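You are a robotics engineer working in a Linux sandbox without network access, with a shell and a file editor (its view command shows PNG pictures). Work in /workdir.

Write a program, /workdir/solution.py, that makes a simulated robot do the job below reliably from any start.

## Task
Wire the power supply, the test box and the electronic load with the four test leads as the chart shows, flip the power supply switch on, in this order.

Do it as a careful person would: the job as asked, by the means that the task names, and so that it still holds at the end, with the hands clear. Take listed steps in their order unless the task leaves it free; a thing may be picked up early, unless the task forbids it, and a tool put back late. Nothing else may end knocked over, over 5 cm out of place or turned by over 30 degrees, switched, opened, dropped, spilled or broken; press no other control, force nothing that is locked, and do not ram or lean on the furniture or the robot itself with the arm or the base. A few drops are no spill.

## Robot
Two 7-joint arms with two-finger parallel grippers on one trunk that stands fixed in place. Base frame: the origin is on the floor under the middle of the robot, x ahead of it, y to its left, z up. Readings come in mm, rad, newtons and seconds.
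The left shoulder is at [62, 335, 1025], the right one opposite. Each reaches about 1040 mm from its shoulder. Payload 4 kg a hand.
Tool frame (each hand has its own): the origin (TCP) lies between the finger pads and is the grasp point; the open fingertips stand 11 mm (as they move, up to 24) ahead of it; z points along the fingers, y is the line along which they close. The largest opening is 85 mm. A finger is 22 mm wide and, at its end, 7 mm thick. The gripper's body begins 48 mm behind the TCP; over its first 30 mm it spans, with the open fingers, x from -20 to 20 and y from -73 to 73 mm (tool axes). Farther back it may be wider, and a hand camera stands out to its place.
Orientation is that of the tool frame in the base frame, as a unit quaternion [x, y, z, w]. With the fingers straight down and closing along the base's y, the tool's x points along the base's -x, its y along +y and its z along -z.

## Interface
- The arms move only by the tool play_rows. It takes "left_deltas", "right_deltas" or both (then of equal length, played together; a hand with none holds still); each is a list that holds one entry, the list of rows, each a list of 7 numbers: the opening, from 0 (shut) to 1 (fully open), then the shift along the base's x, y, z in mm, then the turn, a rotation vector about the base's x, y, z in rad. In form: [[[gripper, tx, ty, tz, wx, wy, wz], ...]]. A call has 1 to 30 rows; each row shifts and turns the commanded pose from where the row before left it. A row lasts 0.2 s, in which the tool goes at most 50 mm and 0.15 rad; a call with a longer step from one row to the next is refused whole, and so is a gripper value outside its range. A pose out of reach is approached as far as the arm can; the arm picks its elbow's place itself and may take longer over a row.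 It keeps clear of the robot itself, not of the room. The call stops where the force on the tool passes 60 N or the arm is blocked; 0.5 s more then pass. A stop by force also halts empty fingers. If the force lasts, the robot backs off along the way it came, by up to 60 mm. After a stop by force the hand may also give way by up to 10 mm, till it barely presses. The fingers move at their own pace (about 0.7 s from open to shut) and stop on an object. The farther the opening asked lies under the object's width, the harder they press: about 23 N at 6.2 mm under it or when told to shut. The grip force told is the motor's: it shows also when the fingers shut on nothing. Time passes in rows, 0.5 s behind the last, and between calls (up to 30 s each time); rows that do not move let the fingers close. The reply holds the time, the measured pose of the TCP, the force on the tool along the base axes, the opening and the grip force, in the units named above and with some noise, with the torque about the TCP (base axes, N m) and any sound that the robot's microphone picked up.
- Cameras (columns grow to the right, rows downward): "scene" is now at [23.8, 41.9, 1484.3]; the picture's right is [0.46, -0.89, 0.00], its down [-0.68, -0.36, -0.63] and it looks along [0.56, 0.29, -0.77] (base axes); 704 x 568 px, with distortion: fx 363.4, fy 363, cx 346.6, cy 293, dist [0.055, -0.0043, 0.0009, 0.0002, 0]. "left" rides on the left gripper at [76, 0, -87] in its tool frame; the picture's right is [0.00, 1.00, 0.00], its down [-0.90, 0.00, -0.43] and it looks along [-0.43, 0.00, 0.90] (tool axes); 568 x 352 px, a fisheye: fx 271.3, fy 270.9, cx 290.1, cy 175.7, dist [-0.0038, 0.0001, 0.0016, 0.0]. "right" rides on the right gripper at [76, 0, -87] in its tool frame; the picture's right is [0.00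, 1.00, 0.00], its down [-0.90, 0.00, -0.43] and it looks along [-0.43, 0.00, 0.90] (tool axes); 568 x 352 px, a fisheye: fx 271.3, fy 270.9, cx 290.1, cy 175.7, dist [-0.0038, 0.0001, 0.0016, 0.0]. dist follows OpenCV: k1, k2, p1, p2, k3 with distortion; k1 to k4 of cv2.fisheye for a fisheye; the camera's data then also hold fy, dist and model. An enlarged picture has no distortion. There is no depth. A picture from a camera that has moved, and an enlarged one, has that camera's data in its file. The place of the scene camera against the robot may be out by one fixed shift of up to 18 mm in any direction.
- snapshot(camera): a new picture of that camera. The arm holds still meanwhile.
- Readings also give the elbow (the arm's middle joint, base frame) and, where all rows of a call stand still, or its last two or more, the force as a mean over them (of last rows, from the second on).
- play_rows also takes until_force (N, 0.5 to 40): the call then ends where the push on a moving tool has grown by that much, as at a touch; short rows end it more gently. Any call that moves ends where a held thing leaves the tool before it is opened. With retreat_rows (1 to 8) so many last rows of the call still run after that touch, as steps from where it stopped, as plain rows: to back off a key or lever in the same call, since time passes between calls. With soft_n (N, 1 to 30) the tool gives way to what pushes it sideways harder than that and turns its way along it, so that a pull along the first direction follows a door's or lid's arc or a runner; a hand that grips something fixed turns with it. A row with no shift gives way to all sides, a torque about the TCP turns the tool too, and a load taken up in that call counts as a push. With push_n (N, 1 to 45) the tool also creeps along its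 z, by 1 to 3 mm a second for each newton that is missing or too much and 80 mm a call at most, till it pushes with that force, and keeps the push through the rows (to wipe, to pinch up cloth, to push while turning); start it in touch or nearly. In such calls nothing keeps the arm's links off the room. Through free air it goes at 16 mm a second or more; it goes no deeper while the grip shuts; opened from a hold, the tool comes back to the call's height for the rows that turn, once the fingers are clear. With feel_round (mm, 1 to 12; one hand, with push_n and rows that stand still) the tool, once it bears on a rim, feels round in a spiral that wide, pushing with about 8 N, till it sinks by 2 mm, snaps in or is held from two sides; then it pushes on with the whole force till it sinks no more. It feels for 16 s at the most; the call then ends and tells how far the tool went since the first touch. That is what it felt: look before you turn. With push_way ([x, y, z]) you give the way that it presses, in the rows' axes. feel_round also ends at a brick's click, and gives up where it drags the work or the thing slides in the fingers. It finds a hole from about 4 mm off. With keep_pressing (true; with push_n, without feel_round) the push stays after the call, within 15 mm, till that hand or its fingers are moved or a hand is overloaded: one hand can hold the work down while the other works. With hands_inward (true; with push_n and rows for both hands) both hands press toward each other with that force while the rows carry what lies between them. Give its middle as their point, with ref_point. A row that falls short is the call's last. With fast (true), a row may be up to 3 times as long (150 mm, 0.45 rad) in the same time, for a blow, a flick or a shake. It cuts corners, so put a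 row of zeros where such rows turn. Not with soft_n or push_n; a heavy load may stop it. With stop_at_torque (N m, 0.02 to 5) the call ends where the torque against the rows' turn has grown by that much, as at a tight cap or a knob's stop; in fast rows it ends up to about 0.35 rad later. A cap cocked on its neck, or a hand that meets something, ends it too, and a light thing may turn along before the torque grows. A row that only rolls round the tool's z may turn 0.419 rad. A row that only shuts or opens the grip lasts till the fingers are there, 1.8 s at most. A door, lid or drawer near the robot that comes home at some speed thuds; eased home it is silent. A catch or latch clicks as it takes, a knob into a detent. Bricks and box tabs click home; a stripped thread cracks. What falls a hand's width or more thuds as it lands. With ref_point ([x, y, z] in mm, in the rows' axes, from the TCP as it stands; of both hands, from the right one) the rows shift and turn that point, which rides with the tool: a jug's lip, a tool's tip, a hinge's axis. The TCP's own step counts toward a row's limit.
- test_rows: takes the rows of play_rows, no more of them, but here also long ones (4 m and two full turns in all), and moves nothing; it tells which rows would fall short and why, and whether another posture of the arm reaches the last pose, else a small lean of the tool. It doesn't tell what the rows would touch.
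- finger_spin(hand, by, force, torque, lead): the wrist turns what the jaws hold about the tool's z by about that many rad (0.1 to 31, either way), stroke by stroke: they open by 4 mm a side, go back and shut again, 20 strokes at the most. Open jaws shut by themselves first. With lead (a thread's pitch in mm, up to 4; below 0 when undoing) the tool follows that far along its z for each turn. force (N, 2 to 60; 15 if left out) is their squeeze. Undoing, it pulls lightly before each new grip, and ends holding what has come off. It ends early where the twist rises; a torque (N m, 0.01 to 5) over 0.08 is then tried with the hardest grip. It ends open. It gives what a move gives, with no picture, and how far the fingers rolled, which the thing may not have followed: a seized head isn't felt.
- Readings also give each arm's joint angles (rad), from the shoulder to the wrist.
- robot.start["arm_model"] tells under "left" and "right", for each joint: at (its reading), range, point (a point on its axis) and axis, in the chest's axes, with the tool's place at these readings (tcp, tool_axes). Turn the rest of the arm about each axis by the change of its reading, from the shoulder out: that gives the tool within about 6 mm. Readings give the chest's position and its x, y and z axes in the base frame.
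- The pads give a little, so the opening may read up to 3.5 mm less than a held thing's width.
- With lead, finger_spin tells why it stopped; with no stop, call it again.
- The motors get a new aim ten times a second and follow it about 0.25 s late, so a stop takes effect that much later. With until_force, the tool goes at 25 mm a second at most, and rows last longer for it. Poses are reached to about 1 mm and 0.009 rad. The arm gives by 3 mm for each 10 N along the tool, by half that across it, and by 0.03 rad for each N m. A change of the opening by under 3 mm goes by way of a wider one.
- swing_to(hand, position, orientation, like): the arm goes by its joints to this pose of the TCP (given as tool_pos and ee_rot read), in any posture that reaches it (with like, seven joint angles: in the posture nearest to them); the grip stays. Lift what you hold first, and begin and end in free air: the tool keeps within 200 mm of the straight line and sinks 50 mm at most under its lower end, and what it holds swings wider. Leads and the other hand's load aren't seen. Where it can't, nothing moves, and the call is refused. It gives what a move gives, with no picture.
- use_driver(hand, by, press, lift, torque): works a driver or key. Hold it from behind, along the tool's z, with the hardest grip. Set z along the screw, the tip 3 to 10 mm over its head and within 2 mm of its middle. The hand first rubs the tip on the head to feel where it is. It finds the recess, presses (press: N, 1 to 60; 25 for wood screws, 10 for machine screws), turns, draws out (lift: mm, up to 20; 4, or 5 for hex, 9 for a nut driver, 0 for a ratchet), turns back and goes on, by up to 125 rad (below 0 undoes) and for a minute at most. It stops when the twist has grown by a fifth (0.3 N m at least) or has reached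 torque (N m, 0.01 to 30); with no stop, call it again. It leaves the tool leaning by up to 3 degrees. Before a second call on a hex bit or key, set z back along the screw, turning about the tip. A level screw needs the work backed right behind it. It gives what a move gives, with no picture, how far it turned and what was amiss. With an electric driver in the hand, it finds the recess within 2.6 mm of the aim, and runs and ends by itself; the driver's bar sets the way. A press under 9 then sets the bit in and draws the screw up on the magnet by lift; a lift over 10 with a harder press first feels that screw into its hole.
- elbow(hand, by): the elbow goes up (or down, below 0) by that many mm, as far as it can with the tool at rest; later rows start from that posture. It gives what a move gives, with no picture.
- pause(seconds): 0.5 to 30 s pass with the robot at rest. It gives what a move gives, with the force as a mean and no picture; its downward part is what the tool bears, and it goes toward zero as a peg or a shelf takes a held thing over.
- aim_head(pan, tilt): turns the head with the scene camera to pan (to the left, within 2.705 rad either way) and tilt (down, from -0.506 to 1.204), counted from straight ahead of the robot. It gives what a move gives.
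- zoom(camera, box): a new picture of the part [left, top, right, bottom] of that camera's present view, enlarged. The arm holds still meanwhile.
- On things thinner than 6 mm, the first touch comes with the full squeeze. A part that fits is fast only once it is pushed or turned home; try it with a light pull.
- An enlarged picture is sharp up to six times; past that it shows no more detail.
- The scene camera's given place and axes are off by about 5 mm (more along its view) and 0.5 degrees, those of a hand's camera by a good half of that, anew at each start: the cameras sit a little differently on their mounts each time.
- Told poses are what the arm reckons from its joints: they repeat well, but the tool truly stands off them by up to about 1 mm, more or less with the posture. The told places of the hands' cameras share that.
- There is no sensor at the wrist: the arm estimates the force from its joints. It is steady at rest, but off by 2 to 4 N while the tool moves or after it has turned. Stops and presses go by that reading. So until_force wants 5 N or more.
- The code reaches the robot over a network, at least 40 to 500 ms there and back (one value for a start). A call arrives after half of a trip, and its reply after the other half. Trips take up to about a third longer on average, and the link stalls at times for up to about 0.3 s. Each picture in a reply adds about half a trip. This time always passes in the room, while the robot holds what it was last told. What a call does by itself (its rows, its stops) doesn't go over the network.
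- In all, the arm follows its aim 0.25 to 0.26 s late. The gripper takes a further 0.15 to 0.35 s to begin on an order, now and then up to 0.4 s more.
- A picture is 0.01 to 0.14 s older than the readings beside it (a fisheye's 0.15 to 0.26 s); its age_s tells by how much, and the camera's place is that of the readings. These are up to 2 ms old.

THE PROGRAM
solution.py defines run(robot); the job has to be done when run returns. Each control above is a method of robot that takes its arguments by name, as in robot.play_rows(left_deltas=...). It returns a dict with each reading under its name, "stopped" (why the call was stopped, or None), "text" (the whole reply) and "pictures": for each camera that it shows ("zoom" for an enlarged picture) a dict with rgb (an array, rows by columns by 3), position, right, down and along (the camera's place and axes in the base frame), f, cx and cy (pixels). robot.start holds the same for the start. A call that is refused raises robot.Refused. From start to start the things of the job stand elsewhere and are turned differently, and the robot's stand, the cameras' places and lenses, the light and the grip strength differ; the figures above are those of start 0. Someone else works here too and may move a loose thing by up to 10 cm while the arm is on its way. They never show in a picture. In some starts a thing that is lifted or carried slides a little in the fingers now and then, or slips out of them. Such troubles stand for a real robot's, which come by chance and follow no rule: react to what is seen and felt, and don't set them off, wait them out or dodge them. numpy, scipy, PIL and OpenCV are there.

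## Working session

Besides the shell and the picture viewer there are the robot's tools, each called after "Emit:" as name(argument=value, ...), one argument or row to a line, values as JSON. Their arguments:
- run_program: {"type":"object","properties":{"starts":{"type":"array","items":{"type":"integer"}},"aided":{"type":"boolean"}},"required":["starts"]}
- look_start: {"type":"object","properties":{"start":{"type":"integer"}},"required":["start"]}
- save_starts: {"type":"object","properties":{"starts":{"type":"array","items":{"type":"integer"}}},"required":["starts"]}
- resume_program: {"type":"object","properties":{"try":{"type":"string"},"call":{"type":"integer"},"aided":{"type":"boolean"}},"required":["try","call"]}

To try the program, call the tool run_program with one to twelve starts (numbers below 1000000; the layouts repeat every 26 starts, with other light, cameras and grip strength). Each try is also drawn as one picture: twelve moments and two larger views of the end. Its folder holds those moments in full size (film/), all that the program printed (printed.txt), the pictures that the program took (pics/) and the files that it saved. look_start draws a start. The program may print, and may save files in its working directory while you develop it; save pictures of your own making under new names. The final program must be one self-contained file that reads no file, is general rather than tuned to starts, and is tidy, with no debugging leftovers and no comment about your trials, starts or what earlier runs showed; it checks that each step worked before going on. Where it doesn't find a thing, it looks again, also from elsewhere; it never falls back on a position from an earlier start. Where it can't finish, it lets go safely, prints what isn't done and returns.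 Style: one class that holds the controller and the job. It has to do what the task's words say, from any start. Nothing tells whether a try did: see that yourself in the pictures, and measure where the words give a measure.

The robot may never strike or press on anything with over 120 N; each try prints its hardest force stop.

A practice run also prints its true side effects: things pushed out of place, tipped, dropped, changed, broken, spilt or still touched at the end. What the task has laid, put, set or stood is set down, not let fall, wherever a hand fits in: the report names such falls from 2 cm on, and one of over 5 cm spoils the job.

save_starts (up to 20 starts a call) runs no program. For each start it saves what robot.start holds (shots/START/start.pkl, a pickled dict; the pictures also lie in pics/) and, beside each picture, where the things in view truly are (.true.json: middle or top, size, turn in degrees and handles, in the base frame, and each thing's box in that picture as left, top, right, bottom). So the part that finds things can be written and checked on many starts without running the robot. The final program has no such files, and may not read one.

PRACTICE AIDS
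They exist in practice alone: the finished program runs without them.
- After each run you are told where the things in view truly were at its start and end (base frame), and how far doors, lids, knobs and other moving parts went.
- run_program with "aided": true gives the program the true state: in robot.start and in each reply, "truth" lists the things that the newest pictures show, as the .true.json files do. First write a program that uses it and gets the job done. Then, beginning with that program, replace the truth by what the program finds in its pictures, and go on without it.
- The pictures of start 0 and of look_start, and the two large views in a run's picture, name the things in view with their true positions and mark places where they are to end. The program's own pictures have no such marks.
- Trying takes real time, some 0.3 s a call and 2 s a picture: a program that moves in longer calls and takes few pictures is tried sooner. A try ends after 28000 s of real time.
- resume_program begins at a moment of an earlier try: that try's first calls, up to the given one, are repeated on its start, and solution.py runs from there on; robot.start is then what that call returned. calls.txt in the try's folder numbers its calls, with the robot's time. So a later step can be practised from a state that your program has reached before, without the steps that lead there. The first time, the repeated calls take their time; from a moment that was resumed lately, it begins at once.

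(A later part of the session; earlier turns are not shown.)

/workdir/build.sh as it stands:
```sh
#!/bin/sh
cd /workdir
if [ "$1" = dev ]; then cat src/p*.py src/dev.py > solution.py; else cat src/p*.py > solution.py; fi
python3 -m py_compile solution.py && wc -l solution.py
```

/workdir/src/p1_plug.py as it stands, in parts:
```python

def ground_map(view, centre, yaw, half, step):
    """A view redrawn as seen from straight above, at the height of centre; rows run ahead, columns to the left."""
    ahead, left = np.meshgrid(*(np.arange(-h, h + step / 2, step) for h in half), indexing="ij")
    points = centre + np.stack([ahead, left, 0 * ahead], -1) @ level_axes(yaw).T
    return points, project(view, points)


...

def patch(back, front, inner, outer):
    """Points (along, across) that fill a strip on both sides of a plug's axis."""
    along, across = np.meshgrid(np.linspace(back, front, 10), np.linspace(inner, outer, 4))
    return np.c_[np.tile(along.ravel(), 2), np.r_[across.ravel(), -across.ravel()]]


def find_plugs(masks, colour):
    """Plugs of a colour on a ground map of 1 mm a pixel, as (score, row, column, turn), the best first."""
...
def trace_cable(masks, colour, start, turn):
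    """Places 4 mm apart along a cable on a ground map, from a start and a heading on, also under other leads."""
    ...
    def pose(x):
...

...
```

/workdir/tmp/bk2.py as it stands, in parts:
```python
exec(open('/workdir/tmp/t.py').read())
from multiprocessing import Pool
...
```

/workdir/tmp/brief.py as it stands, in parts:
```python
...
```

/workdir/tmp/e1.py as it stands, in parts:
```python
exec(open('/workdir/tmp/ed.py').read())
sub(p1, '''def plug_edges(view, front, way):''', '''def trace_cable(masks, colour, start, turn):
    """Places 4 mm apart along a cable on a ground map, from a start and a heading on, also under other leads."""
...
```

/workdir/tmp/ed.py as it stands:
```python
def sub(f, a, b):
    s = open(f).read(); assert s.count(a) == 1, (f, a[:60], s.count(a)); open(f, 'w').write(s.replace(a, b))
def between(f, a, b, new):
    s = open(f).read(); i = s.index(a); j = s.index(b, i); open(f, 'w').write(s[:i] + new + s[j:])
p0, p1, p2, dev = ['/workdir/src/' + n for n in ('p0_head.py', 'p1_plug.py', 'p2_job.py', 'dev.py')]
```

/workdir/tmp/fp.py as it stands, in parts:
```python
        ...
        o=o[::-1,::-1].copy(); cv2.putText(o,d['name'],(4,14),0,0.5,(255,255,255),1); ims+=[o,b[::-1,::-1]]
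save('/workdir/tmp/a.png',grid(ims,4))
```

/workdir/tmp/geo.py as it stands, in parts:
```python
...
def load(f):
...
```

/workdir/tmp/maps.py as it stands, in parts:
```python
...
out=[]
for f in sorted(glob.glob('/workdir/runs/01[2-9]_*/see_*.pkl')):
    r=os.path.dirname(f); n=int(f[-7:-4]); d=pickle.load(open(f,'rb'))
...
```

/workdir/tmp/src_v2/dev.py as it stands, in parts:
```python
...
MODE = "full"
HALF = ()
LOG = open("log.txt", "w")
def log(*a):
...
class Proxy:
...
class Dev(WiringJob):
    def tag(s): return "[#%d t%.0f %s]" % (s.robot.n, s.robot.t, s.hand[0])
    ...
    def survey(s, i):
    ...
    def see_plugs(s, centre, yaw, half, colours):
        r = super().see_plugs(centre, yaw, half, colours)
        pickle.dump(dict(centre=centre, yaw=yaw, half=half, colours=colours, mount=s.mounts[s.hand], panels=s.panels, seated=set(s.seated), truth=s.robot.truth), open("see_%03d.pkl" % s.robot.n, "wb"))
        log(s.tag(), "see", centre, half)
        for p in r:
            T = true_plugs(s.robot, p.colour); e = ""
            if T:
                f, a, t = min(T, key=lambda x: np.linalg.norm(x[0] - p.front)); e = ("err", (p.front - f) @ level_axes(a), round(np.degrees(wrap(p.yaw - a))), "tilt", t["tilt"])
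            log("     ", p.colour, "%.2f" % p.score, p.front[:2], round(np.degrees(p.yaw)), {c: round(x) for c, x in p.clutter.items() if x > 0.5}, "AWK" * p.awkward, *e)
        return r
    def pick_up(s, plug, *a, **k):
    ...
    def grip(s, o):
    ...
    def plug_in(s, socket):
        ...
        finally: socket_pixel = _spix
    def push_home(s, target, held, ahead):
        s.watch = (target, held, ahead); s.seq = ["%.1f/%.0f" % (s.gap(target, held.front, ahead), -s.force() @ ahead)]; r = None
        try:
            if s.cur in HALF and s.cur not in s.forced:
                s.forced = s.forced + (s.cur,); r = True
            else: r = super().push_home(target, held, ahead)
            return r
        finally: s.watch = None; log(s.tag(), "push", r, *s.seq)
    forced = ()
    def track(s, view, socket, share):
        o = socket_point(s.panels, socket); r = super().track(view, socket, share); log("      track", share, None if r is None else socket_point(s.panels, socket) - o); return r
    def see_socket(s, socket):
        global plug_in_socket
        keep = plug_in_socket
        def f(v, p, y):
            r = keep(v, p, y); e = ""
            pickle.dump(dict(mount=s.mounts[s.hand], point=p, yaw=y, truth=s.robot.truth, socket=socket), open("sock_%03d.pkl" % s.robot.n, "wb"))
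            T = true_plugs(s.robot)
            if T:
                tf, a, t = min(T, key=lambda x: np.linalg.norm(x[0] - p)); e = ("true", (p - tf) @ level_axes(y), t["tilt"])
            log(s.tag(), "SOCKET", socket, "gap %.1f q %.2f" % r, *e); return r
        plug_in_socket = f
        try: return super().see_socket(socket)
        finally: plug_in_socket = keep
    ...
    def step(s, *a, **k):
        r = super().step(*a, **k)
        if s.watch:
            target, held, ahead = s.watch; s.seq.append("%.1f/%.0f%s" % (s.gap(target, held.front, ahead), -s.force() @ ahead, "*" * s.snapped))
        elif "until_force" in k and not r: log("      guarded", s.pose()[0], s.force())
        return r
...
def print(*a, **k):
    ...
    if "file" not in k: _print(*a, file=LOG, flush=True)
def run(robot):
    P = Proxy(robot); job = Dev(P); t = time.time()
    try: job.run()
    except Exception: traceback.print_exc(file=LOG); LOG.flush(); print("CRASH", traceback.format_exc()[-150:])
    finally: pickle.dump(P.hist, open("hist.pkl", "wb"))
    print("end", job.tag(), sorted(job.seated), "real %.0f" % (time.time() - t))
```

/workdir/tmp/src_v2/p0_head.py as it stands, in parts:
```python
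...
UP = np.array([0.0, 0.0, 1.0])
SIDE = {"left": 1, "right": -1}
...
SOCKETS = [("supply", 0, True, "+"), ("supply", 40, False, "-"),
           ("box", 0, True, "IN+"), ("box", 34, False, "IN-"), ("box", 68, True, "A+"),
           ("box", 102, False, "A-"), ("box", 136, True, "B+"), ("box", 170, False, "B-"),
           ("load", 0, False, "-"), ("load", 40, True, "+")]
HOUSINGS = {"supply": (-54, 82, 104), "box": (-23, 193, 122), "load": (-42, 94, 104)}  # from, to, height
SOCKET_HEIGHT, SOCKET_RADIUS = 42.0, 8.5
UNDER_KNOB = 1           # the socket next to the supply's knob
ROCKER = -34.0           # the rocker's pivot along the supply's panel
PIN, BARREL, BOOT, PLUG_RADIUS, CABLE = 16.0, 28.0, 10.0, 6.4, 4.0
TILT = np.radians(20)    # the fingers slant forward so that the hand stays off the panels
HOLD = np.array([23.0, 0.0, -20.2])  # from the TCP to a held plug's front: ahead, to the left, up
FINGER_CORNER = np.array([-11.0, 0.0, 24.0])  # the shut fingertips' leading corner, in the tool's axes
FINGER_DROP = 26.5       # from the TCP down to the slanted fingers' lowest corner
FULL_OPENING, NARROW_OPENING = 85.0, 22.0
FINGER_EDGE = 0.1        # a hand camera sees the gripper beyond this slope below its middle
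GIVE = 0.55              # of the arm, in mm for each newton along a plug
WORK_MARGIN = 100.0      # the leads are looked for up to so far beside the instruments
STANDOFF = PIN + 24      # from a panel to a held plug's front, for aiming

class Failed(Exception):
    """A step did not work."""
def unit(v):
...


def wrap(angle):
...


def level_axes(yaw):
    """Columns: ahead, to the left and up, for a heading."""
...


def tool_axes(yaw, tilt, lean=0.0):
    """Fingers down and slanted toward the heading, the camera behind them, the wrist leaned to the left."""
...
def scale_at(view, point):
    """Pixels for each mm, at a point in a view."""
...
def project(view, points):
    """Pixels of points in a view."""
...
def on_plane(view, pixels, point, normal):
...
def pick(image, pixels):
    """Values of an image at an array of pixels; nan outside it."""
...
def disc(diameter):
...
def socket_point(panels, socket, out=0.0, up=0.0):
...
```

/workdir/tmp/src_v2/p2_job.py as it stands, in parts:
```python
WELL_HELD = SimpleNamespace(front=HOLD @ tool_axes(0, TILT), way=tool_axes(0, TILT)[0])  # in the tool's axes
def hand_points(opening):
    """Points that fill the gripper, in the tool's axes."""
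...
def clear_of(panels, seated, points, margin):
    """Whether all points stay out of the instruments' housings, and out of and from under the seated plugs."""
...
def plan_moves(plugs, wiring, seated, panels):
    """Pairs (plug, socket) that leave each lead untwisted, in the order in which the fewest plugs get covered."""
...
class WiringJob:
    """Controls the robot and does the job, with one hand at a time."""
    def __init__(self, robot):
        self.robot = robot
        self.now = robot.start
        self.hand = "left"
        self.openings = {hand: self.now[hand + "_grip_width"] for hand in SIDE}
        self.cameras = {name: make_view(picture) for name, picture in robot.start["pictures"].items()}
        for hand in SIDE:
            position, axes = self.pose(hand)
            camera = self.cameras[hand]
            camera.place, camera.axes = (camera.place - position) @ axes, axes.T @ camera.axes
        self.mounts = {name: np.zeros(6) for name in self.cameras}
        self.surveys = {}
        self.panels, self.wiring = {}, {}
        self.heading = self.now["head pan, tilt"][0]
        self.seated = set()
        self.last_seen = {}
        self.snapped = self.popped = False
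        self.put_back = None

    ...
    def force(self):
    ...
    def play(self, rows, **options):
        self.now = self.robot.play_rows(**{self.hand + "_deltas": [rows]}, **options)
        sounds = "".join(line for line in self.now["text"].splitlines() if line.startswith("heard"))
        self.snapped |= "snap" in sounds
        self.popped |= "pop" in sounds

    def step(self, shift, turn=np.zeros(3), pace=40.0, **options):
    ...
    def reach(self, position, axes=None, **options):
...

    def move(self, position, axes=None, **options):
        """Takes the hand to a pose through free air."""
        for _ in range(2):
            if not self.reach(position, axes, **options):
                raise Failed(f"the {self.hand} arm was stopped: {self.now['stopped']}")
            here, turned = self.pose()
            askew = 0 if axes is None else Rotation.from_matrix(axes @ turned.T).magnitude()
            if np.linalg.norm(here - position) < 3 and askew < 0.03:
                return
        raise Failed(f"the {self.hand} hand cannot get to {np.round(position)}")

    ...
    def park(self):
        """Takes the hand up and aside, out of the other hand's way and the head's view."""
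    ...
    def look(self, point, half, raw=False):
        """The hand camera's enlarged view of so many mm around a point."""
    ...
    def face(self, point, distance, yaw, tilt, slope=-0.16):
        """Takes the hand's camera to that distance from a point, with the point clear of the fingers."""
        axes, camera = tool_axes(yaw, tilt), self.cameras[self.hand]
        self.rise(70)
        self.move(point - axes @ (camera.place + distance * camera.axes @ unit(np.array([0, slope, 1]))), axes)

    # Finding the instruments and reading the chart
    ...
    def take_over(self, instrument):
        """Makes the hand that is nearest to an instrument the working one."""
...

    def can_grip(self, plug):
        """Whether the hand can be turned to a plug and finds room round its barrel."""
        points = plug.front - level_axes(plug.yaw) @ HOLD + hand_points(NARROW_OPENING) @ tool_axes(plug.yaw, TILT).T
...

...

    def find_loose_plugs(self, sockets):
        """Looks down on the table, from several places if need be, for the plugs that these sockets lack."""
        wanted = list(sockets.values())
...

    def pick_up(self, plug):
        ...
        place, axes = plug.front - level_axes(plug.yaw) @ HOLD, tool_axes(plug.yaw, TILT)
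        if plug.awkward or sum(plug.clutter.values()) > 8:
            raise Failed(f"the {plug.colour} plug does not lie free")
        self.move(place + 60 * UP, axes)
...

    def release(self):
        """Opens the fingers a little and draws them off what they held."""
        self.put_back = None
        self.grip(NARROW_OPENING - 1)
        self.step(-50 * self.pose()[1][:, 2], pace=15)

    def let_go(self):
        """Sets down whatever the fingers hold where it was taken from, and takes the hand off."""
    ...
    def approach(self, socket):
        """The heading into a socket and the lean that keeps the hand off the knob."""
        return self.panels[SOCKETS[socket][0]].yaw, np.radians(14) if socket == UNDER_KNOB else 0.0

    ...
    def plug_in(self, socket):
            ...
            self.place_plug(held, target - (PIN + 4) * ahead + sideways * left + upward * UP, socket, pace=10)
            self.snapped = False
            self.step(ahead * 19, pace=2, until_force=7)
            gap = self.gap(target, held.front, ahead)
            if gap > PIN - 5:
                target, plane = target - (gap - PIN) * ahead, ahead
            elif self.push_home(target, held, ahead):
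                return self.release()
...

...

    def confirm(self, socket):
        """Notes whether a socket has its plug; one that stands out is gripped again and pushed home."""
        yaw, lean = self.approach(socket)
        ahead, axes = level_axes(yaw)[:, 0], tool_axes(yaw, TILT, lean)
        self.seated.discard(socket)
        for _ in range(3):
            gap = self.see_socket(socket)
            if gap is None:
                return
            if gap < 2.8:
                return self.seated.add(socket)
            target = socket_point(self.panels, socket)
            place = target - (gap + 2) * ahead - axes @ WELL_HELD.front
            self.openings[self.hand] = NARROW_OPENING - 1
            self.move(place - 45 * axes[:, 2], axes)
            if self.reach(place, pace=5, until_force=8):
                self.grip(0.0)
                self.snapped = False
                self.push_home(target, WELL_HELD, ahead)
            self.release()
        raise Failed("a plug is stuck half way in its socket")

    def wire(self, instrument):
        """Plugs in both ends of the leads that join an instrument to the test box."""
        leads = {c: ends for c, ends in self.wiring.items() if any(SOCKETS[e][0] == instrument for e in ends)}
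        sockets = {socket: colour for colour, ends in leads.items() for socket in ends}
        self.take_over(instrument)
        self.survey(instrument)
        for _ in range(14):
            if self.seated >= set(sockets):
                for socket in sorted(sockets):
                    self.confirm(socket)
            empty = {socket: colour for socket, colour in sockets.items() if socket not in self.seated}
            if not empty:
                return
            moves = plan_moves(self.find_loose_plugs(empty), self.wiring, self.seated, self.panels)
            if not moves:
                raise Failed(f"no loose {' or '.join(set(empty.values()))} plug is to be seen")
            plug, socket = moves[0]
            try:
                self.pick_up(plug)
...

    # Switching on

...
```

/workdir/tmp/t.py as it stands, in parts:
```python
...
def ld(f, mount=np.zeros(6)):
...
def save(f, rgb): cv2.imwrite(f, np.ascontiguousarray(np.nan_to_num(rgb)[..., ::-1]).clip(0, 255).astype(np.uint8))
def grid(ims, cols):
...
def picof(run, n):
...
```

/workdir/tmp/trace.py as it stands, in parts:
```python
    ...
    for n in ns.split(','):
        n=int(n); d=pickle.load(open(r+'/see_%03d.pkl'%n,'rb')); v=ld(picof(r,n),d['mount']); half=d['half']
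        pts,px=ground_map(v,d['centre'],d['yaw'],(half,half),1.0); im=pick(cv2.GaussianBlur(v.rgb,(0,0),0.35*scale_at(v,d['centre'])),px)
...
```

```bash
cd /workdir && grep -h " push " runs/015_*/log.txt runs/016*/log.txt | cut -d']' -f2 | cut -c7- | awk 'NR%2==0 || !/\*/' | cut -c1-130 | head -48; grep -h "heard" runs/01[4-6]_*/log.txt | sed 's/#[0-9]*//' | sort | uniq -c
```

```text
False 9.0/0 8.9/8 8.7/11 8.4/13 7.5/15 7.5/0
True 8.1/0 7.9/7 7.3/9 6.7/12 4.5/12 2.5/12* 2.4/0*
True 7.6/-1 7.6/6 6.7/9 3.7/7* 2.2/9* 2.2/-2*
True 5.1/-2 5.0/4 4.4/8 3.9/9 1.3/9 -0.3/11* -0.3/-5*
True 6.0/-2 6.0/7 5.8/11 5.5/11 3.1/14 3.1/-4
True 8.5/-1 7.6/5 6.4/4 5.4/8 4.7/10 4.0/12 0.2/8* 0.2/-2*
True 5.5/5 1.4/6* 0.8/9* 0.7/14* 0.7/16* 0.7/7*
True 6.8/-0 6.8/6 6.2/10 3.6/8 2.1/8* 1.8/11* 1.9/-0*
True 5.6/-0 5.5/4 5.3/8 4.8/10 1.2/7* 0.4/10* 0.4/2*
True 5.4/-1 5.4/4 5.3/8 2.8/8 0.6/9* 0.6/1*
True 5.7/1 5.6/7 5.4/9 4.3/12 1.4/12* 1.4/-1*
True 7.3/1 6.9/7 6.3/10 3.8/9 1.9/9* 1.8/13* 1.8/1*
False 8.3/1 8.0/9 7.5/11 7.3/16 7.9/-0
False 7.7/2 7.3/10 7.1/13 6.8/17 7.4/1
False 8.4/0 8.1/9 7.8/12 7.6/16 8.0/-0
False 8.3/1 8.3/8 8.3/12 7.9/16 8.5/-1
True 5.2/1 5.2/7 4.5/10 2.9/11 2.3/15 2.2/17 2.2/1
True 5.0/0 5.0/8 4.3/10 1.5/9 -0.1/10* -0.1/-2*
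True 6.4/0 6.3/7 5.7/10 3.1/9 0.9/10* 1.0/-1*
False 9.3/-1 7.7/5 6.8/5 5.7/7 5.0/9 4.7/12 4.3/15 4.3/0
True 4.5/1 4.4/8 3.6/9 3.2/12 -0.7/9* -0.8/1*
True 8.9/-1 8.2/4 6.6/6 5.8/8 5.0/9 2.4/9 0.1/9* 0.2/-0*
True 5.0/0 5.0/6 4.7/9 3.9/11 0.7/8* -0.0/12* -0.1/-0*
True 5.3/-1 5.2/7 4.7/9 1.7/8* 1.8/-2*
True 5.8/0 5.9/5 5.7/8 2.5/8 0.9/8* 0.9/11* 0.8/-0*
True 5.9/-0 5.9/7 5.1/9 4.1/12 4.0/13 0.5/11* 0.5/1*
False 5.5/-1 5.4/6 5.1/10 4.7/11 4.3/14 3.7/-1
False 6.5/-1 6.4/7 6.4/9 6.1/12 5.8/16 5.8/-3
True 6.9/1 6.9/7 5.8/10 5.2/12 1.7/9* 1.3/11* 1.3/1*
True 4.8/-1 4.6/6 4.5/9 2.6/8 0.1/8* 0.1/0*
True 4.9/1 4.9/6 4.5/9 3.5/12 0.4/9* 0.3/1*
True 7.1/-1 7.2/4 7.1/8 6.6/10 3.1/9* 3.0/-0*
      5      heard: click
     89      heard: snap
      1     stopped in row 12 (left hand): touch heard: click
      1     stopped in row 13 (left hand): touch heard: click
      1     stopped in row 14 (left hand): touch heard: clickgrep: runs/016*/log.txt: No such file or directory
```

```bash
cd /workdir && python3 tmp/brief.py 015 | grep -v "does not lie free\|no longer where" | cut -c1-150 | head -70
```

```text
== 015_start105
  s1 [#43 t66 l] push False 9.0/0 8.9/8 8.7/11 8.4/13 7.5/15 7.5/0
  s9 [#227 t323 r] held slip [-2.1 -0.   0.9] yaw,pitch [-0.2 -6.2] q 0.71 err [-0.3  0.5 -0.1] tilt 84
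  s9 [#234 t333 r] push True 6.0/-2 6.0/7 5.8/11 5.5/11 3.1/14 3.1/-4
== 015_start106
  s3 [#93 t150 l] held slip [-1.6  0.3 -6.3] yaw,pitch [-0.5 -7.5] q 0.49 err [-2.9  1.5 -0.9] tilt 88
  s3 Trying again: the plug sits badly in the fingers.
  s3 Traceback (most recent call last):
  s3 if s.picks > 12: raise RuntimeError("enough")
  s3 RuntimeError: enough
  s3 if s.picks > 12: raise RuntimeError("enough")
  s3 RuntimeError: enough
== 015_start107
  s2 [#43 t82 l] push True 5.5/5 1.4/6* 0.8/9* 0.7/14* 0.7/16* 0.7/7*
== 015_start108
  s2 [#119 t178 l] push False 8.3/1 8.0/9 7.5/11 7.3/16 7.9/-0
  s2 [#128 t189 l] push False 7.7/2 7.3/10 7.1/13 6.8/17 7.4/1
  s2 [#137 t200 l] push False 8.4/0 8.1/9 7.8/12 7.6/16 8.0/-0
  s2 [#151 t218 l] push False 8.3/1 8.3/8 8.3/12 7.9/16 8.5/-1
  s2 Trying again: the plug does not find its socket.
  s2 [#177 t258 l] held slip [ 0.3  0.1 -0. ] yaw,pitch [ 0.2 -6.4] q 0.69 err [ 0.9  0.6 -1.2] tilt 84
  s2 [#185 t270 l] push True 5.2/1 5.2/7 4.5/10 2.9/11 2.3/15 2.2/17 2.2/1
== 015_start109
  s1 [#43 t64 l] push False 9.3/-1 7.7/5 6.8/5 5.7/7 5.0/9 4.7/12 4.3/15 4.3/0
== 015_start110
  s1 Traceback (most recent call last):
  s1 if s.picks > 12: raise RuntimeError("enough")
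  s1 RuntimeError: enough
  s1 if s.picks > 12: raise RuntimeError("enough")
  s1 RuntimeError: enough
== 015_start111
  s1 Traceback (most recent call last):
  s1 if s.picks > 12: raise RuntimeError("enough")
  s1 RuntimeError: enough
  s1 if s.picks > 12: raise RuntimeError("enough")
  s1 RuntimeError: enough
== 015_start114
  sNone Not done: the left hand cannot get to [721. -28. 928.].
== 015_start115
  s1 [#69 t118 l] push False 5.5/-1 5.4/6 5.1/10 4.7/11 4.3/14 3.7/-1
  s1 Traceback (most recent call last):
  s1 if s.picks > 12: raise RuntimeError("enough")
  s1 RuntimeError: enough
  s1 if s.picks > 12: raise RuntimeError("enough")
  s1 RuntimeError: enough
== 015_start116
  s1 [#41 t62 l] push False 6.5/-1 6.4/7 6.4/9 6.1/12 5.8/16 5.8/-3
  s0 Traceback (most recent call last):
  s0 if s.picks > 12: raise RuntimeError("enough")
  s0 RuntimeError: enough
  s0 if s.picks > 12: raise RuntimeError("enough")
  s0 RuntimeError: enough
== 015_start124
  s1 Traceback (most recent call last):
  s1 if s.picks > 12: raise RuntimeError("enough")
  s1 RuntimeError: enough
  s1 if s.picks > 12: raise RuntimeError("enough")
  s1 RuntimeError: enough
== 015_start126
  s2 Trying again: the fingers did not get the red plug alone.
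  s2 Traceback (most recent call last):
  s2 if s.picks > 12: raise RuntimeError("enough")
  s2 RuntimeError: enough
  s2 if s.picks > 12: raise RuntimeError("enough")
  s2 RuntimeError: enough
```

```bash
cd /workdir && for s in 105 109 115 116; do echo == $s; grep -A3 "survey supply" runs/015_start$s/log.txt | sed -n 2p; awk '/PLUG_IN 1/{f=1} f&&/SOCKET/{print; exit} f' runs/015_start$s/log.txt | grep -v "heard\|touch$\|grip\|track\|PLUG_IN" | cut -c1-150; done
```

```text
== 105
    supply [643.1 192.3 781.7] -2.3 err [-0.7 -0.4 -0.3] 0.7
[#36 t57 l] held slip [-2.  -0.1  1.2] yaw,pitch [0.4 0.5] q 0.73 err [-0.7  0.2  0.4] tilt 90
      socket [-0.   1.   1.3]
      guarded [615.  158.7 800. ] [-0.2  0.6 -0.2]
[#43 t66 l] push False 9.0/0 8.9/8 8.7/11 8.4/13 7.5/15 7.5/0
[#46 t69 l] held slip [-1.5 -0.6  1.3] yaw,pitch [0.3 0.8] q 0.72 err [0.1 0.1 0.2] tilt 90
      socket [ 0.  -0.8 -0.3]
      guarded [615.  158.5 800.2] [-0.3 -0.9  1.1]
[#54 t79 l] push True 8.1/0 7.9/7 7.3/9 6.7/12 4.5/12 2.5/12* 2.4/0*
[#59 t85 l] SOCKET 1 gap -0.0 q 0.74 true [-0.1  0.  -0.3] 91
== 109
    supply [697.5 193.9 781.2] -1.7 err [ 2.2 -0.3 -0.8] -0.7
[#34 t53 l] held slip [-0.2 -0.9 -0.4] yaw,pitch [-0.5 -0.4] q 0.73 err [ 2.5 -0.4 -0.4] tilt 90
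      socket [-0.  -1.4  0.3]
      guarded [664.9 160.  800.7] [ 0.8  1.9 -1.8]
[#43 t64 l] push False 9.3/-1 7.7/5 6.8/5 5.7/7 5.0/9 4.7/12 4.3/15 4.3/0
[#46 t66 l] held slip [-0.4 -0.9 -0.3] yaw,pitch [-0.2 -0.3] q 0.73 err [ 2.5 -1.  -1. ] tilt 90
      socket [ 0.   0.7 -0.2]
      guarded [668.3 159.7 801.2] [-1.2  0.5 -0.8]
[#54 t76 l] push True 5.8/1 5.2/8 4.4/10 4.2/11 0.8/8* -0.2/12* -0.1/2*
[#59 t82 l] SOCKET 1 gap -0.2 q 0.73 true [ 2.2 -1.6 -0.8] 91
== 115
    supply [630.6 186.5 781.8] 0.0 err [ 0.6  0.5 -0.2] 0.0
[#62 t107 l] held slip [-0.1  0.8  0.3] yaw,pitch [-0.3 -0. ] q 0.70 err [-0.3  0.6 -0.5] tilt 90
      socket [-0.   0.5 -0.2]
      guarded [601.9 150.7 801.5] [ 1.1  0.3 -0.4]
[#69 t118 l] push False 5.5/-1 5.4/6 5.1/10 4.7/11 4.3/14 3.7/-1
[#72 t121 l] held slip [-0.1  0.6 -0.1] yaw,pitch [-0.2 -0.6] q 0.70 err [0.3 0.5 0.2] tilt 90
      socket [-0.   0.   0.1]
      guarded [600.6 150.8 801. ] [-1.1 -0.9  0.1]
[#80 t134 l] push True 6.5/1 5.9/8 5.5/11 4.8/11 2.3/10 0.5/11* 0.6/3*
[#85 t141 l] SOCKET 1 gap -0.0 q 0.73 true [ 1.   0.2 -0.2] 91
== 116
    supply [677.7 184.6 781.4] 0.5 err [-0.  -0.2 -0.6] -0.5
[#34 t53 l] held slip [-0.6  0.3  0.5] yaw,pitch [-0.1  0. ] q 0.72 err [-0.1 -0.4  0.8] tilt 91
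      socket [0.  0.  0.6]
      guarded [650.7 148.9 800.8] [ 1.   0.2 -1.5]
[#41 t62 l] push False 6.5/-1 6.4/7 6.4/9 6.1/12 5.8/16 5.8/-3
[#44 t65 l] held slip [-0.5  0.3  0.9] yaw,pitch [-0.4  1.2] q 0.74 err [ 0.7 -0.6  0.1] tilt 91
      socket [-0.   0.1 -0.6]
      guarded [651.2 148.9 801.6] [0.3 0.1 0.1]
[#52 t76 l] push True 4.9/-0 4.9/6 4.6/9 1.6/8 0.1/7* 0.1/11* 0.1/-0*
[#57 t82 l] SOCKET 1 gap 0.2 q 0.75 true [ 0.4 -0.9 -0.6] 91
```

```bash
cd /workdir && cat > tmp/e2.py <<'EOF'
exec(open('/workdir/tmp/ed.py').read())
sub(p0, '''UNDER_KNOB = 1           # the socket next to the supply's knob
''', '''LEANS = {1: 0.24, 2: -0.24, 7: 0.24, 9: 0.24}  # socket: the lean that keeps the hand off a knob or a neighbour
''')
sub(p0, '''FULL_OPENING, NARROW_OPENING = 85.0, 22.0''', '''FULL_OPENING, NARROW_OPENING, CABLE_OPENING = 85.0, 22.0, 14.0''')
# ---- plug finding
between(p1, 'def ground_map(', 'def patch(', '''def map_table(view, centre, yaw, half, panels, seated):
    """A view of the table as a map of 1 mm a pixel: rows run ahead, columns to the left; with the leads' masks."""
    ahead, left = np.mgrid[-half:half + 1, -half:half + 1]
    points = centre + np.dstack([ahead, left, 0 * ahead]) @ level_axes(yaw).T
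    pixels = project(view, points)
    image = pick(cv2.GaussianBlur(view.rgb, (0, 0), 0.35 * scale_at(view, centre)), pixels)
    usable = np.isfinite(image[..., 0]) & (pixels[..., 1] < view.centre[1] + FINGER_EDGE * view.focal[1])
    for name, panel in panels.items():
        first, last, _ = HOUSINGS[name]
        deep, left, _ = np.moveaxis((points - panel.origin) @ level_axes(panel.yaw), -1, 0)
        usable &= (deep < -3) | (-left < first - 25) | (-left > last + 25)
        usable &= (name != "supply" or -left > first - WORK_MARGIN) & (name != "load" or -left < last + WORK_MARGIN)
        usable &= deep > -WORK_DEPTH
    for socket in seated:
        ends = project(view, [socket_point(panels, socket, out) for out in (0, BARREL)])
        for spot in np.linspace(*on_plane(view, ends, centre, UP), 6):
            usable &= np.linalg.norm(points - spot, axis=-1) > 11
    return SimpleNamespace(corner=points[0, 0], yaw=yaw, eye=view.place, usable=usable,
                           masks=colour_masks(image, usable))


def to_map(ground, points):
    """Columns and rows of points on a map."""
    return ((points - ground.corner) @ level_axes(ground.yaw))[..., 1::-1]


def from_map(ground, places):
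    """Points at rows and columns of a map."""
    return ground.corner + places @ level_axes(ground.yaw)[:, :2].T


def colour_masks(image, usable):
    """How much each place of a map looks like each lead, from 0 to 1, judged against the mat."""
    mat = np.median(image[usable], 0) if usable.any() else np.zeros(3)
    red, green, blue = np.moveaxis(np.log((np.nan_to_num(image) + 6) / (mat + 6)), -1, 0)
    shade = np.where(usable, green, 0.0).astype(np.float32)
    shade -= cv2.morphologyEx(cv2.GaussianBlur(shade, (0, 0), 1.5), cv2.MORPH_CLOSE, disc(25))

    def ramp(value, low, high):
        return np.clip((value - low) / (high - low), 0, 1)

    masks = {"red": ramp(red - green, 0.65, 1.0), "blue": ramp(blue - green, 0.25, 0.5),
             "yellow": ramp(green - blue, 0.3, 0.7)}
    coloured = cv2.dilate(np.maximum.reduce(list(masks.values())), disc(5))
    masks["black"] = np.minimum(ramp(red - green - 0.2 * shade, 0.12, 0.24), ramp(-shade, 0.1, 0.3)) * (1 - coloured)
    return {colour: (mask * usable).astype(np.float32) for colour, mask in masks.items()}


''')
sub(p1, 'def plug_edges(view, front, way):', '''def lying_plugs(ground, colour):
    """The plugs of a colour on a map, each with its cable, the leads that crowd it and a map of the room round it."""
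    solid = {c: cv2.morphologyEx((mask > 0.7).astype(np.uint8), cv2.MORPH_OPEN, np.ones((3, 3)))
             for c, mask in ground.masks.items()}
    zone = np.array([[along, across, 0] for along in np.arange(-BARREL - 4, PIN + 2) for across in range(-20, 21)
                     if along < 0 or abs(across) < 9])
    plugs = []
    for score, row, column, turn in find_plugs(ground.masks, colour):
        front, axes = from_map(ground, np.array([row, column])), level_axes(ground.yaw + turn)
        way = axes[:, 0]
        outline = to_map(ground, front + patch(-BARREL - 5, 5, 0, 8) @ axes[:, :2].T)
        if np.nan_to_num(pick(ground.usable.astype(np.float32), outline)).mean() < 0.9:
            continue
        boot = to_map(ground, front - (BARREL + 4) * way)[::-1]
        cable = from_map(ground, trace_cable(ground.masks, colour, boot, turn + np.pi))
        others = {**solid, colour: solid[colour].copy()}
        for line, width in ((cable, 9), (np.array([front, cable[0]]), 17)):
            cv2.polylines(others[colour], [np.round(to_map(ground, line)).astype(np.int32)], False, 0, width)
        clutter = {c: np.nansum(pick(mask.astype(np.float32), to_map(ground, front + zone @ axes.T))) / CABLE
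                   for c, mask in others.items()}
        free = np.pad(ground.usable & (sum(others.values()) == 0), 1).astype(np.uint8)
        sight = front - ground.eye
        front += way * 0.6 * PLUG_RADIUS * (sight @ way) / sight[2]  # a slanting view stretches the barrel
        plugs.append(SimpleNamespace(colour=colour, score=score, front=front, yaw=ground.yaw + turn, way=way,
                                     cable=cable, clutter=clutter, ground=ground,
                                     room=cv2.distanceTransform(free, cv2.DIST_L2, 5)[1:-1, 1:-1]))
    return plugs


def room_at(plug, points):
    """How far points are from all that lies round a plug and its cable."""
    return np.nan_to_num(pick(plug.room, to_map(plug.ground, points)))


def plug_edges(view, front, way):''')
sub(p0, '''WORK_MARGIN = 100.0      # the leads are looked for up to so far beside the instruments
''', '''WORK_MARGIN, WORK_DEPTH = 100.0, 290.0  # plugs are looked for up to so far beside and in front of the instruments
''')
between(p2, '    def can_grip(self, plug):', '    def find_loose_plugs(', '''    def fits(self, place, yaw, tilt, margin=0.0):
        """Whether the hand can be turned to a heading, and finds room at a place."""
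        points = place + hand_points(NARROW_OPENING) @ tool_axes(yaw, tilt).T
        return abs(wrap(yaw - self.heading)) < 1.75 and clear_of(self.panels, self.seated, points, margin)

    def see_plugs(self, centre, yaw, half, colours):
        """The loose plugs of these colours that the hand's camera sees on the table around centre."""
        ground = map_table(self.look(centre, 1.05 * half), centre, yaw, half, self.panels, self.seated)
        plugs = [plug for colour in colours for plug in lying_plugs(ground, colour)]
        for plug in plugs:
            plug.awkward = not self.fits(plug.front - level_axes(plug.yaw) @ HOLD, plug.yaw, TILT)
            plug.free = not plug.awkward and sum(plug.clutter.values()) < 5
        return plugs

''')
sub(p2, '''        if plug.awkward or sum(plug.clutter.values()) > 8:
''', '''        if not plug.free:
''')
sub(p2, '''    def release(self):''', '''    def cable_grip(self, plug):
        """The place on a plug's cable, and the heading, nearest to the plug at which the fingers find room."""
        grips = []
        for number in range(5, len(plug.cable) - 3):
            spot, along = plug.cable[number], plug.cable[number - 3] - plug.cable[number + 3]
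            yaw = self.heading + wrap(2 * (np.arctan2(along[1], along[0]) - self.heading)) / 2
            room = room_at(plug, spot + patch(-12, 12, 3, CABLE_OPENING / 2 + 7) @ level_axes(yaw)[:, :2].T).min()
            if self.fits(spot + (FINGER_CORNER[2] - PLUG_RADIUS) * UP, yaw, 0.0, 3):
                grips.append((min(room, 4) - 0.1 * number, spot, yaw))
        if not grips:
            raise Failed(f"the cable of the {plug.colour} plug cannot be reached")
        return max(grips, key=lambda grip: grip[0])[1:]

    def free_place(self, plug, spot, yaw):
        """The least shift and turn of a grip on a plug's cable that lays the plug where it can be picked up."""
        shifts = np.array([[x, y, 0.0] for x, y in itertools.product(range(-120, 121, 8), repeat=2)])
        passing = room_at(plug, spot + np.linspace(0, 1, 20)[:, None] * shifts[:, None]).min(1)
        body = np.linspace(plug.front + PIN * plug.way, plug.front - (BARREL + BOOT) * plug.way, 8) - spot
        options = []
        for turn in np.linspace(-1.6, 1.6, 17) - wrap(yaw - self.heading):
            room = room_at(plug, spot + shifts[:, None] + body @ level_axes(turn).T).min(1)
            costs = (np.maximum(34 - room, 0) / 5 + np.maximum(12 - passing, 0) / 4 + 0.4 * abs(turn)
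                     + np.linalg.norm(shifts, axis=1) / 60 + wrap(plug.yaw + turn - self.heading) ** 2)
            options += [(cost, shift, turn) for cost, shift in zip(costs, shifts) if np.linalg.norm(shift) > 20]
        for _, shift, turn in sorted(options, key=lambda option: option[0])[:1500]:
            front = spot + shift + level_axes(turn) @ (plug.front - spot)
            if self.fits(front - level_axes(plug.yaw + turn) @ HOLD, plug.yaw + turn, TILT, 12):
                return shift, turn
        raise Failed(f"there is no free place for the {plug.colour} plug")

    def draw_out(self, plug):
        """Takes a plug that cannot be picked up where it lies to a free place, by its cable."""
        spot, yaw = self.cable_grip(plug)
        shift, turn = self.free_place(plug, spot, yaw)
        place = spot + (FINGER_CORNER[2] - PLUG_RADIUS + 0.3) * UP
        self.openings[self.hand] = CABLE_OPENING
        self.move(place + 110 * UP, tool_axes(yaw, 0.0))
        self.move(place + 60 * UP)
        if self.reach(place + 12 * UP, pace=5, until_force=8):
            self.reach(place, pace=3, until_force=6)
            self.grip(0.0)
            self.step(7 * UP)
            self.step(shift, turn * UP, pace=5, until_force=7)
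            self.step(-6 * UP, pace=3, until_force=6)
        self.release(CABLE_OPENING)

    def release(self, opening=NARROW_OPENING - 1):''')
sub(p2, '''        self.grip(NARROW_OPENING - 1)
        self.step(-50''', '''        self.grip(opening)
        self.step(-50''')
# ---- motion
sub(p2, '''        self.move(point - axes @ (camera.place + distance * camera.axes @ unit(np.array([0, slope, 1]))), axes)
''', '''        self.move(point - axes @ (camera.place + distance * camera.axes @ unit(np.array([0, slope, 1]))), axes, slack=20)
''')
sub(p2, '''    def move(self, position, axes=None, **options):
        """Takes the hand to a pose through free air."""''', '''    def move(self, position, axes=None, slack=1, **options):
        """Takes the hand to a pose through free air; slack widens the miss that is allowed."""''')
sub(p2, '''< 3 and askew < 0.03:''', '''< 3 * slack and askew < 0.03 * slack:''')
sub(p2, '''np.radians(14) if socket == UNDER_KNOB else 0.0''', '''LEANS.get(socket, 0.0)''')
sub(p2, '''the lean that keeps the hand off the knob."""''', '''the hand's lean there."""''')
# ---- pushing
sub(p2, '''            self.snapped = False
            self.step(ahead * 19, pace=2, until_force=7)
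''', '''            self.snapped = False
            self.step(ahead * 19, pace=2, until_force=7)
''')
sub(p2, '''            elif self.push_home(target, held, ahead):''', '''            elif self.push_home(socket, target):''')
between(p2, '    def push_home(', '    def see_socket(', '''    def push_home(self, socket, target):
        """Pushes a plug till it snaps in and bottoms, too lightly to shift the instrument; tells whether it snapped."""
        ahead = level_axes(self.approach(socket)[0])[:, 0]
        rest, aim = self.force() @ ahead, self.pose()[0] @ ahead
        for push in [4.0] + [2.0] * 10:
            before = self.pose()[0] @ ahead
            self.step(push * ahead)
            aim += push
            lag = aim - self.pose()[0] @ ahead
            pressure = (rest - self.force() @ ahead + lag / GIVE) / 2
            sliding = self.pose()[0] @ ahead - before > 0.7
            most = 8.0 if self.snapped else SAFE_PUSH[SOCKETS[socket][0]]
            if pressure > most + 2 * sliding or self.gap(target, FINGER_CORNER, ahead) < 0:
                break
        self.step(-GIVE * max(pressure, 0.0) * ahead)
        if self.snapped:
            self.latched.add(socket)
        return self.snapped

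''')
sub(p0, '''WORK_MARGIN, WORK_DEPTH''', '''SAFE_PUSH = {"supply": 17.0, "box": 14.5, "load": 17.0}  # newtons that leave an instrument in its place
WORK_MARGIN, WORK_DEPTH''')
between(p2, '    def confirm(self, socket):', '    # Switching on', '''    def confirm(self, socket):
        """Notes whether a socket has its plug; one that is not latched is gripped again and pushed home."""
        yaw, lean = self.approach(socket)
        ahead, axes = level_axes(yaw)[:, 0], tool_axes(yaw, TILT, lean)
        self.seated.discard(socket)
        for _ in range(4):
            gap = self.see_socket(socket)
            if gap is not None and gap < 2.8 and socket in self.latched:
                return self.seated.add(socket)
            self.latched.discard(socket)
            if gap is None:
                return
            target = socket_point(self.panels, socket)
            place = target - (gap + 2) * ahead - axes @ WELL_HELD.front
            self.openings[self.hand] = NARROW_OPENING - 1
            self.move(place - 45 * axes[:, 2], axes)
            if self.reach(place, pace=5, until_force=8):
                latched = set(self.latched)
                self.grip(0.0)
                self.step(-max(9 - gap, 0) * ahead, pace=2)
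                self.latched, self.snapped = latched, False
                self.step(10 * ahead, pace=2, until_force=6)
                self.push_home(socket, target)
            self.release()
        raise Failed("a plug does not latch in its socket")

    def wire(self, instrument):
        """Plugs in both ends of the leads that join an instrument to the test box."""
        leads = {c: ends for c, ends in self.wiring.items() if any(SOCKETS[e][0] == instrument for e in ends)}
        sockets = {socket: colour for colour, ends in leads.items() for socket in ends}
        self.take_over(instrument)
        self.survey(instrument)
        balked = None
        for _ in range(24):
            if self.seated >= set(sockets):
                for socket in sorted(sockets):
                    self.confirm(socket)
            empty = {socket: colour for socket, colour in sockets.items() if socket not in self.seated}
            if not empty:
                return
            moves = plan_moves(self.find_loose_plugs(empty), self.wiring, self.seated, self.panels)
            if not moves:
                raise Failed(f"no loose {' or '.join(set(empty.values()))} plug is to be seen")
            plug, socket = moves[0]
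            try:
                if not plug.free or balked and np.linalg.norm(balked.front - plug.front) < 10:
                    balked = None
                    self.draw_out(plug)
                    continue
                balked = plug
                self.pick_up(plug)
                balked = None
                self.plug_in(socket)
                self.last_seen[plug.colour] = [p for p in self.last_seen[plug.colour] if p is not plug]
                self.confirm(socket)
            except Failed as failure:
                print(f"Trying again: {failure}.")
                self.let_go()
        raise Failed(f"the {instrument} could not be wired")

''')
sub(p2, '''        self.seated = set()
''', '''        self.seated, self.latched = set(), set()
''')
sub(p2, "self.snapped = self.popped = False", "self.snapped = False")
sub(p2, '''        self.popped |= "pop" in sounds
''', '''        if "pop" in sounds:
            self.latched.clear()
''')
# ---- dev
between(dev, '    def push_home(s, target', '    forced = ()', '''    def push_home(s, socket, target):
        ahead = level_axes(s.approach(socket)[0])[:, 0]; held = getattr(s, "held", WELL_HELD); s.ax = level_axes(s.approach(socket)[0]); s.f0 = s.force()
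        s.watch = (target, held, ahead); s.seq = ["%.1f/%.0f" % (s.gap(target, held.front, ahead), -s.force() @ ahead)]; r = None; s.side = []
        try:
            r = super().push_home(socket, target)
            return r
        finally: s.watch = None; log(s.tag(), "push", r, *s.seq); log("      side", *s.side)
    def draw_out(s, plug):
        log(s.tag(), "DRAW", plug.colour, plug.front[:2]); return super().draw_out(plug)
    def free_place(s, plug, spot, yaw):
        r = super().free_place(plug, spot, yaw); log("      grip at %.0f" % np.linalg.norm(spot - plug.front), "yaw %.0f" % np.degrees(wrap(yaw - s.heading)), "shift", r[0] @ level_axes(s.heading), "turn %.0f" % np.degrees(r[1])); return r
''')
sub(dev, '''"*" * s.snapped))''', '''"*" * s.snapped)); s.side.append("%.0f,%.0f" % tuple(((s.force() - s.f0) @ s.ax)[1:]))''')
sub(dev, 's.picks > 12', 's.picks > 20')
sub(dev, '''"AWK" * p.awkward''', '''"AWK" * p.awkward, "" if p.free else "HEMMED"''')
sub(dev, '''seated=set(s.seated), truth=s.robot.truth)''', '''seated=set(s.seated), truth=s.robot.truth, hand=s.hand)''')
# resume support
sub(dev, '''def run(robot):
    P = Proxy(robot); job = Dev(P); t = time.time()
    try: job.run()''', '''def resumed(robot):
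    import glob
    best = None
    for name in RESUME:
        r, n = name.split(":"); r = "/workdir/runs/" + r.replace("_", "_start")
        t = [l.split() for l in open(r + "/calls.txt") if l.split()[0] == n][0]
        d = pickle.load(open(r + "/see_%03d.pkl" % int(n), "rb"))
        miss = min(np.linalg.norm(np.array(robot.start[h + "_tool_pos"])[:2] - d["centre"][:2]) for h in SIDE)
        log(name, t, robot.start["time"], miss)
        tt = [float(x) for x in t[1:] if x.replace(".", "").isdigit()][0]
        if best is None or abs(tt - robot.start["time"]) < best[0]: best = (abs(tt - robot.start["time"]), d)
    d = best[1]; P = Proxy(robot); st = dict(robot.start)
    st["pictures"] = {c: robot.snapshot(camera=c)["pictures"][c] for c in ("scene", "left", "right")}
    if "arm_model" not in st: st["arm_model"] = pickle.load(open("/workdir/shots/0/start.pkl", "rb"))["arm_model"]
    P.start = st; job = Dev(P); job.hand = d.get("hand", "left"); job.panels = job.surveys[job.hand] = d["panels"]; job.mounts[job.hand] = d["mount"]
    job.seated, job.latched = set(d["seated"]), set(d["seated"]); job.heading = d["panels"]["box"].yaw
    job.wiring = {'red': [0, 2], 'black': [1, 3], 'yellow': [6, 9], 'blue': [7, 8]}; job.survey = lambda i: None
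    return P, job, "supply" if set(d["colours"]) & {"red", "black"} else "load"
def run(robot):
    t = time.time()
    if RESUME: P, job, side = resumed(robot)
    else: P = Proxy(robot); job = Dev(P)
    try:
        if RESUME: job.wire(side); job.park()
        else: job.run()''')
sub(dev, 'HALF = ()', 'RESUME = ["015_106:78", "015_110:77", "015_111:77", "015_115:87", "015_116:116", "015_124:101", "015_126:96", "015_106:101"]')
EOF
python3 tmp/e2.py && ./build.sh dev && sed -n '77,78p' runs/015_start106/calls.txt
cat > tmp/drag.py <<'EOF'
exec(open('/workdir/tmp/t.py').read())
ims=[]
for a in sys.argv[2:]:
    r,ns=a.split(':'); r=glob.glob('/workdir/runs/'+r.replace('_','_start'))[0]
    for n in ns.split(','):
        n=int(n); d=pickle.load(open(r+'/see_%03d.pkl'%n,'rb')); v=ld(picof(r,n),d['mount']); half=d['half']
        job=WiringJob.__new__(WiringJob); job.panels=d['panels']; job.seated=d['seated']; job.heading=d['panels']['box'].yaw; job.look=lambda *a:v
        t=time.time(); plugs=job.see_plugs(d['centre'],d['yaw'],half,d['colours']); 
        g=map_table(v,d['centre'],d['yaw'],half,job.panels,job.seated); pts=from_map(g,np.moveaxis(np.mgrid[:2*half+1,:2*half+1],0,-1))
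        o=np.nan_to_num(pick(cv2.GaussianBlur(v.rgb,(0,0),.8),project(v,pts))); o*=110/np.median(o[g.usable]); o[~g.usable]*=0.7
        P=lambda x:tuple(int(round(q)) for q in to_map(g,x))
        for p in plugs:
            cv2.circle(o,P(p.front),2,(0,255,0) if p.free else (255,0,255),-1)
            if not p.free:
                try:
                    spot,yaw=job.cable_grip(p); sh,turn=job.free_place(p,spot,yaw)
                except Failed as e: print(a,n,e); continue
                f=spot+sh+level_axes(turn)@(p.front-spot); w=level_axes(turn)@p.way
                cv2.circle(o,P(spot),3,(255,255,0),1); cv2.line(o,P(spot),P(spot+sh),(255,255,0),1); cv2.line(o,P(f),P(f-28*w),(0,255,255) if p.colour in('black','blue') else (255,160,160),3)
        o=o[::-1,::-1].copy(); cv2.putText(o,'%s %d %.1fs'%(a.split(':')[0],n,time.time()-t),(4,14),0,0.5,(255,255,255),1); ims.append(o)
save('/workdir/tmp/a.png',grid(ims,int(sys.argv[1])))
EOF
python3 tmp/drag.py 4 015_106:78,101 015_110:77 015_111:77 015_115:87 015_116:116 015_124:101 015_126:96
```

```text
1316 solution.py
77 126.7 s play_rows
78 127.0 s zoom
```

View /workdir/tmp/a.png

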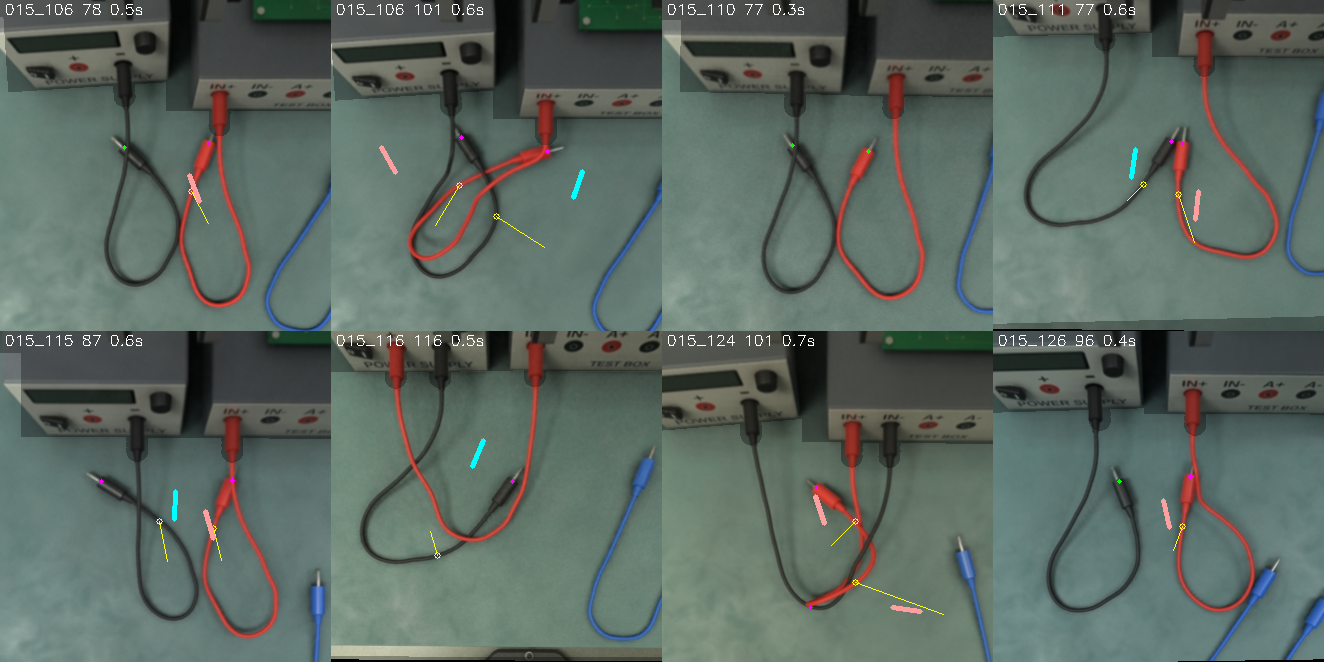

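```bash
cd /workdir && cat > tmp/dbg.py <<'EOF'
exec(open('/workdir/tmp/t.py').read())
ims=[]
for a in sys.argv[1:]:
    r,n=a.split(':'); r=glob.glob('/workdir/runs/'+r.replace('_','_start'))[0]; n=int(n)
    d=pickle.load(open(r+'/see_%03d.pkl'%n,'rb')); v=ld(picof(r,n),d['mount']); half=d['half']
    g=map_table(v,d['centre'],d['yaw'],half,d['panels'],d['seated']); pts=from_map(g,np.moveaxis(np.mgrid[:2*half+1,:2*half+1],0,-1))
    o=np.nan_to_num(pick(cv2.GaussianBlur(v.rgb,(0,0),.8),project(v,pts))); o*=110/np.median(o[g.usable])
    for p in lying_plugs(g,'black'):
        print(a,'%.2f'%p.score,{c:round(x,1) for c,x in p.clutter.items()}); c=np.round(to_map(g,p.front-14*p.way)).astype(int)
        cut=lambda im:cv2.resize(cv2.getRectSubPix(im.astype(np.float32),(90,90),(float(c[0]),float(c[1])))[::-1,::-1],(300,300),interpolation=0)
        ims+=[cut(o),cut(np.dstack([g.masks['black']*255]*3)),cut(np.dstack([np.minimum(p.room*20,255)]*3))]
save('/workdir/tmp/a.png',grid(ims,3))
EOF
python3 tmp/dbg.py 015_106:78 015_110:77
```

```text
015_106:78 0.70 {'red': np.float32(0.0), 'blue': np.float32(0.0), 'yellow': np.float32(0.0), 'black': np.float32(2.5)}
015_110:77 0.73 {'red': np.float32(0.0), 'blue': np.float32(0.0), 'yellow': np.float32(0.0), 'black': np.float32(0.1)}
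```

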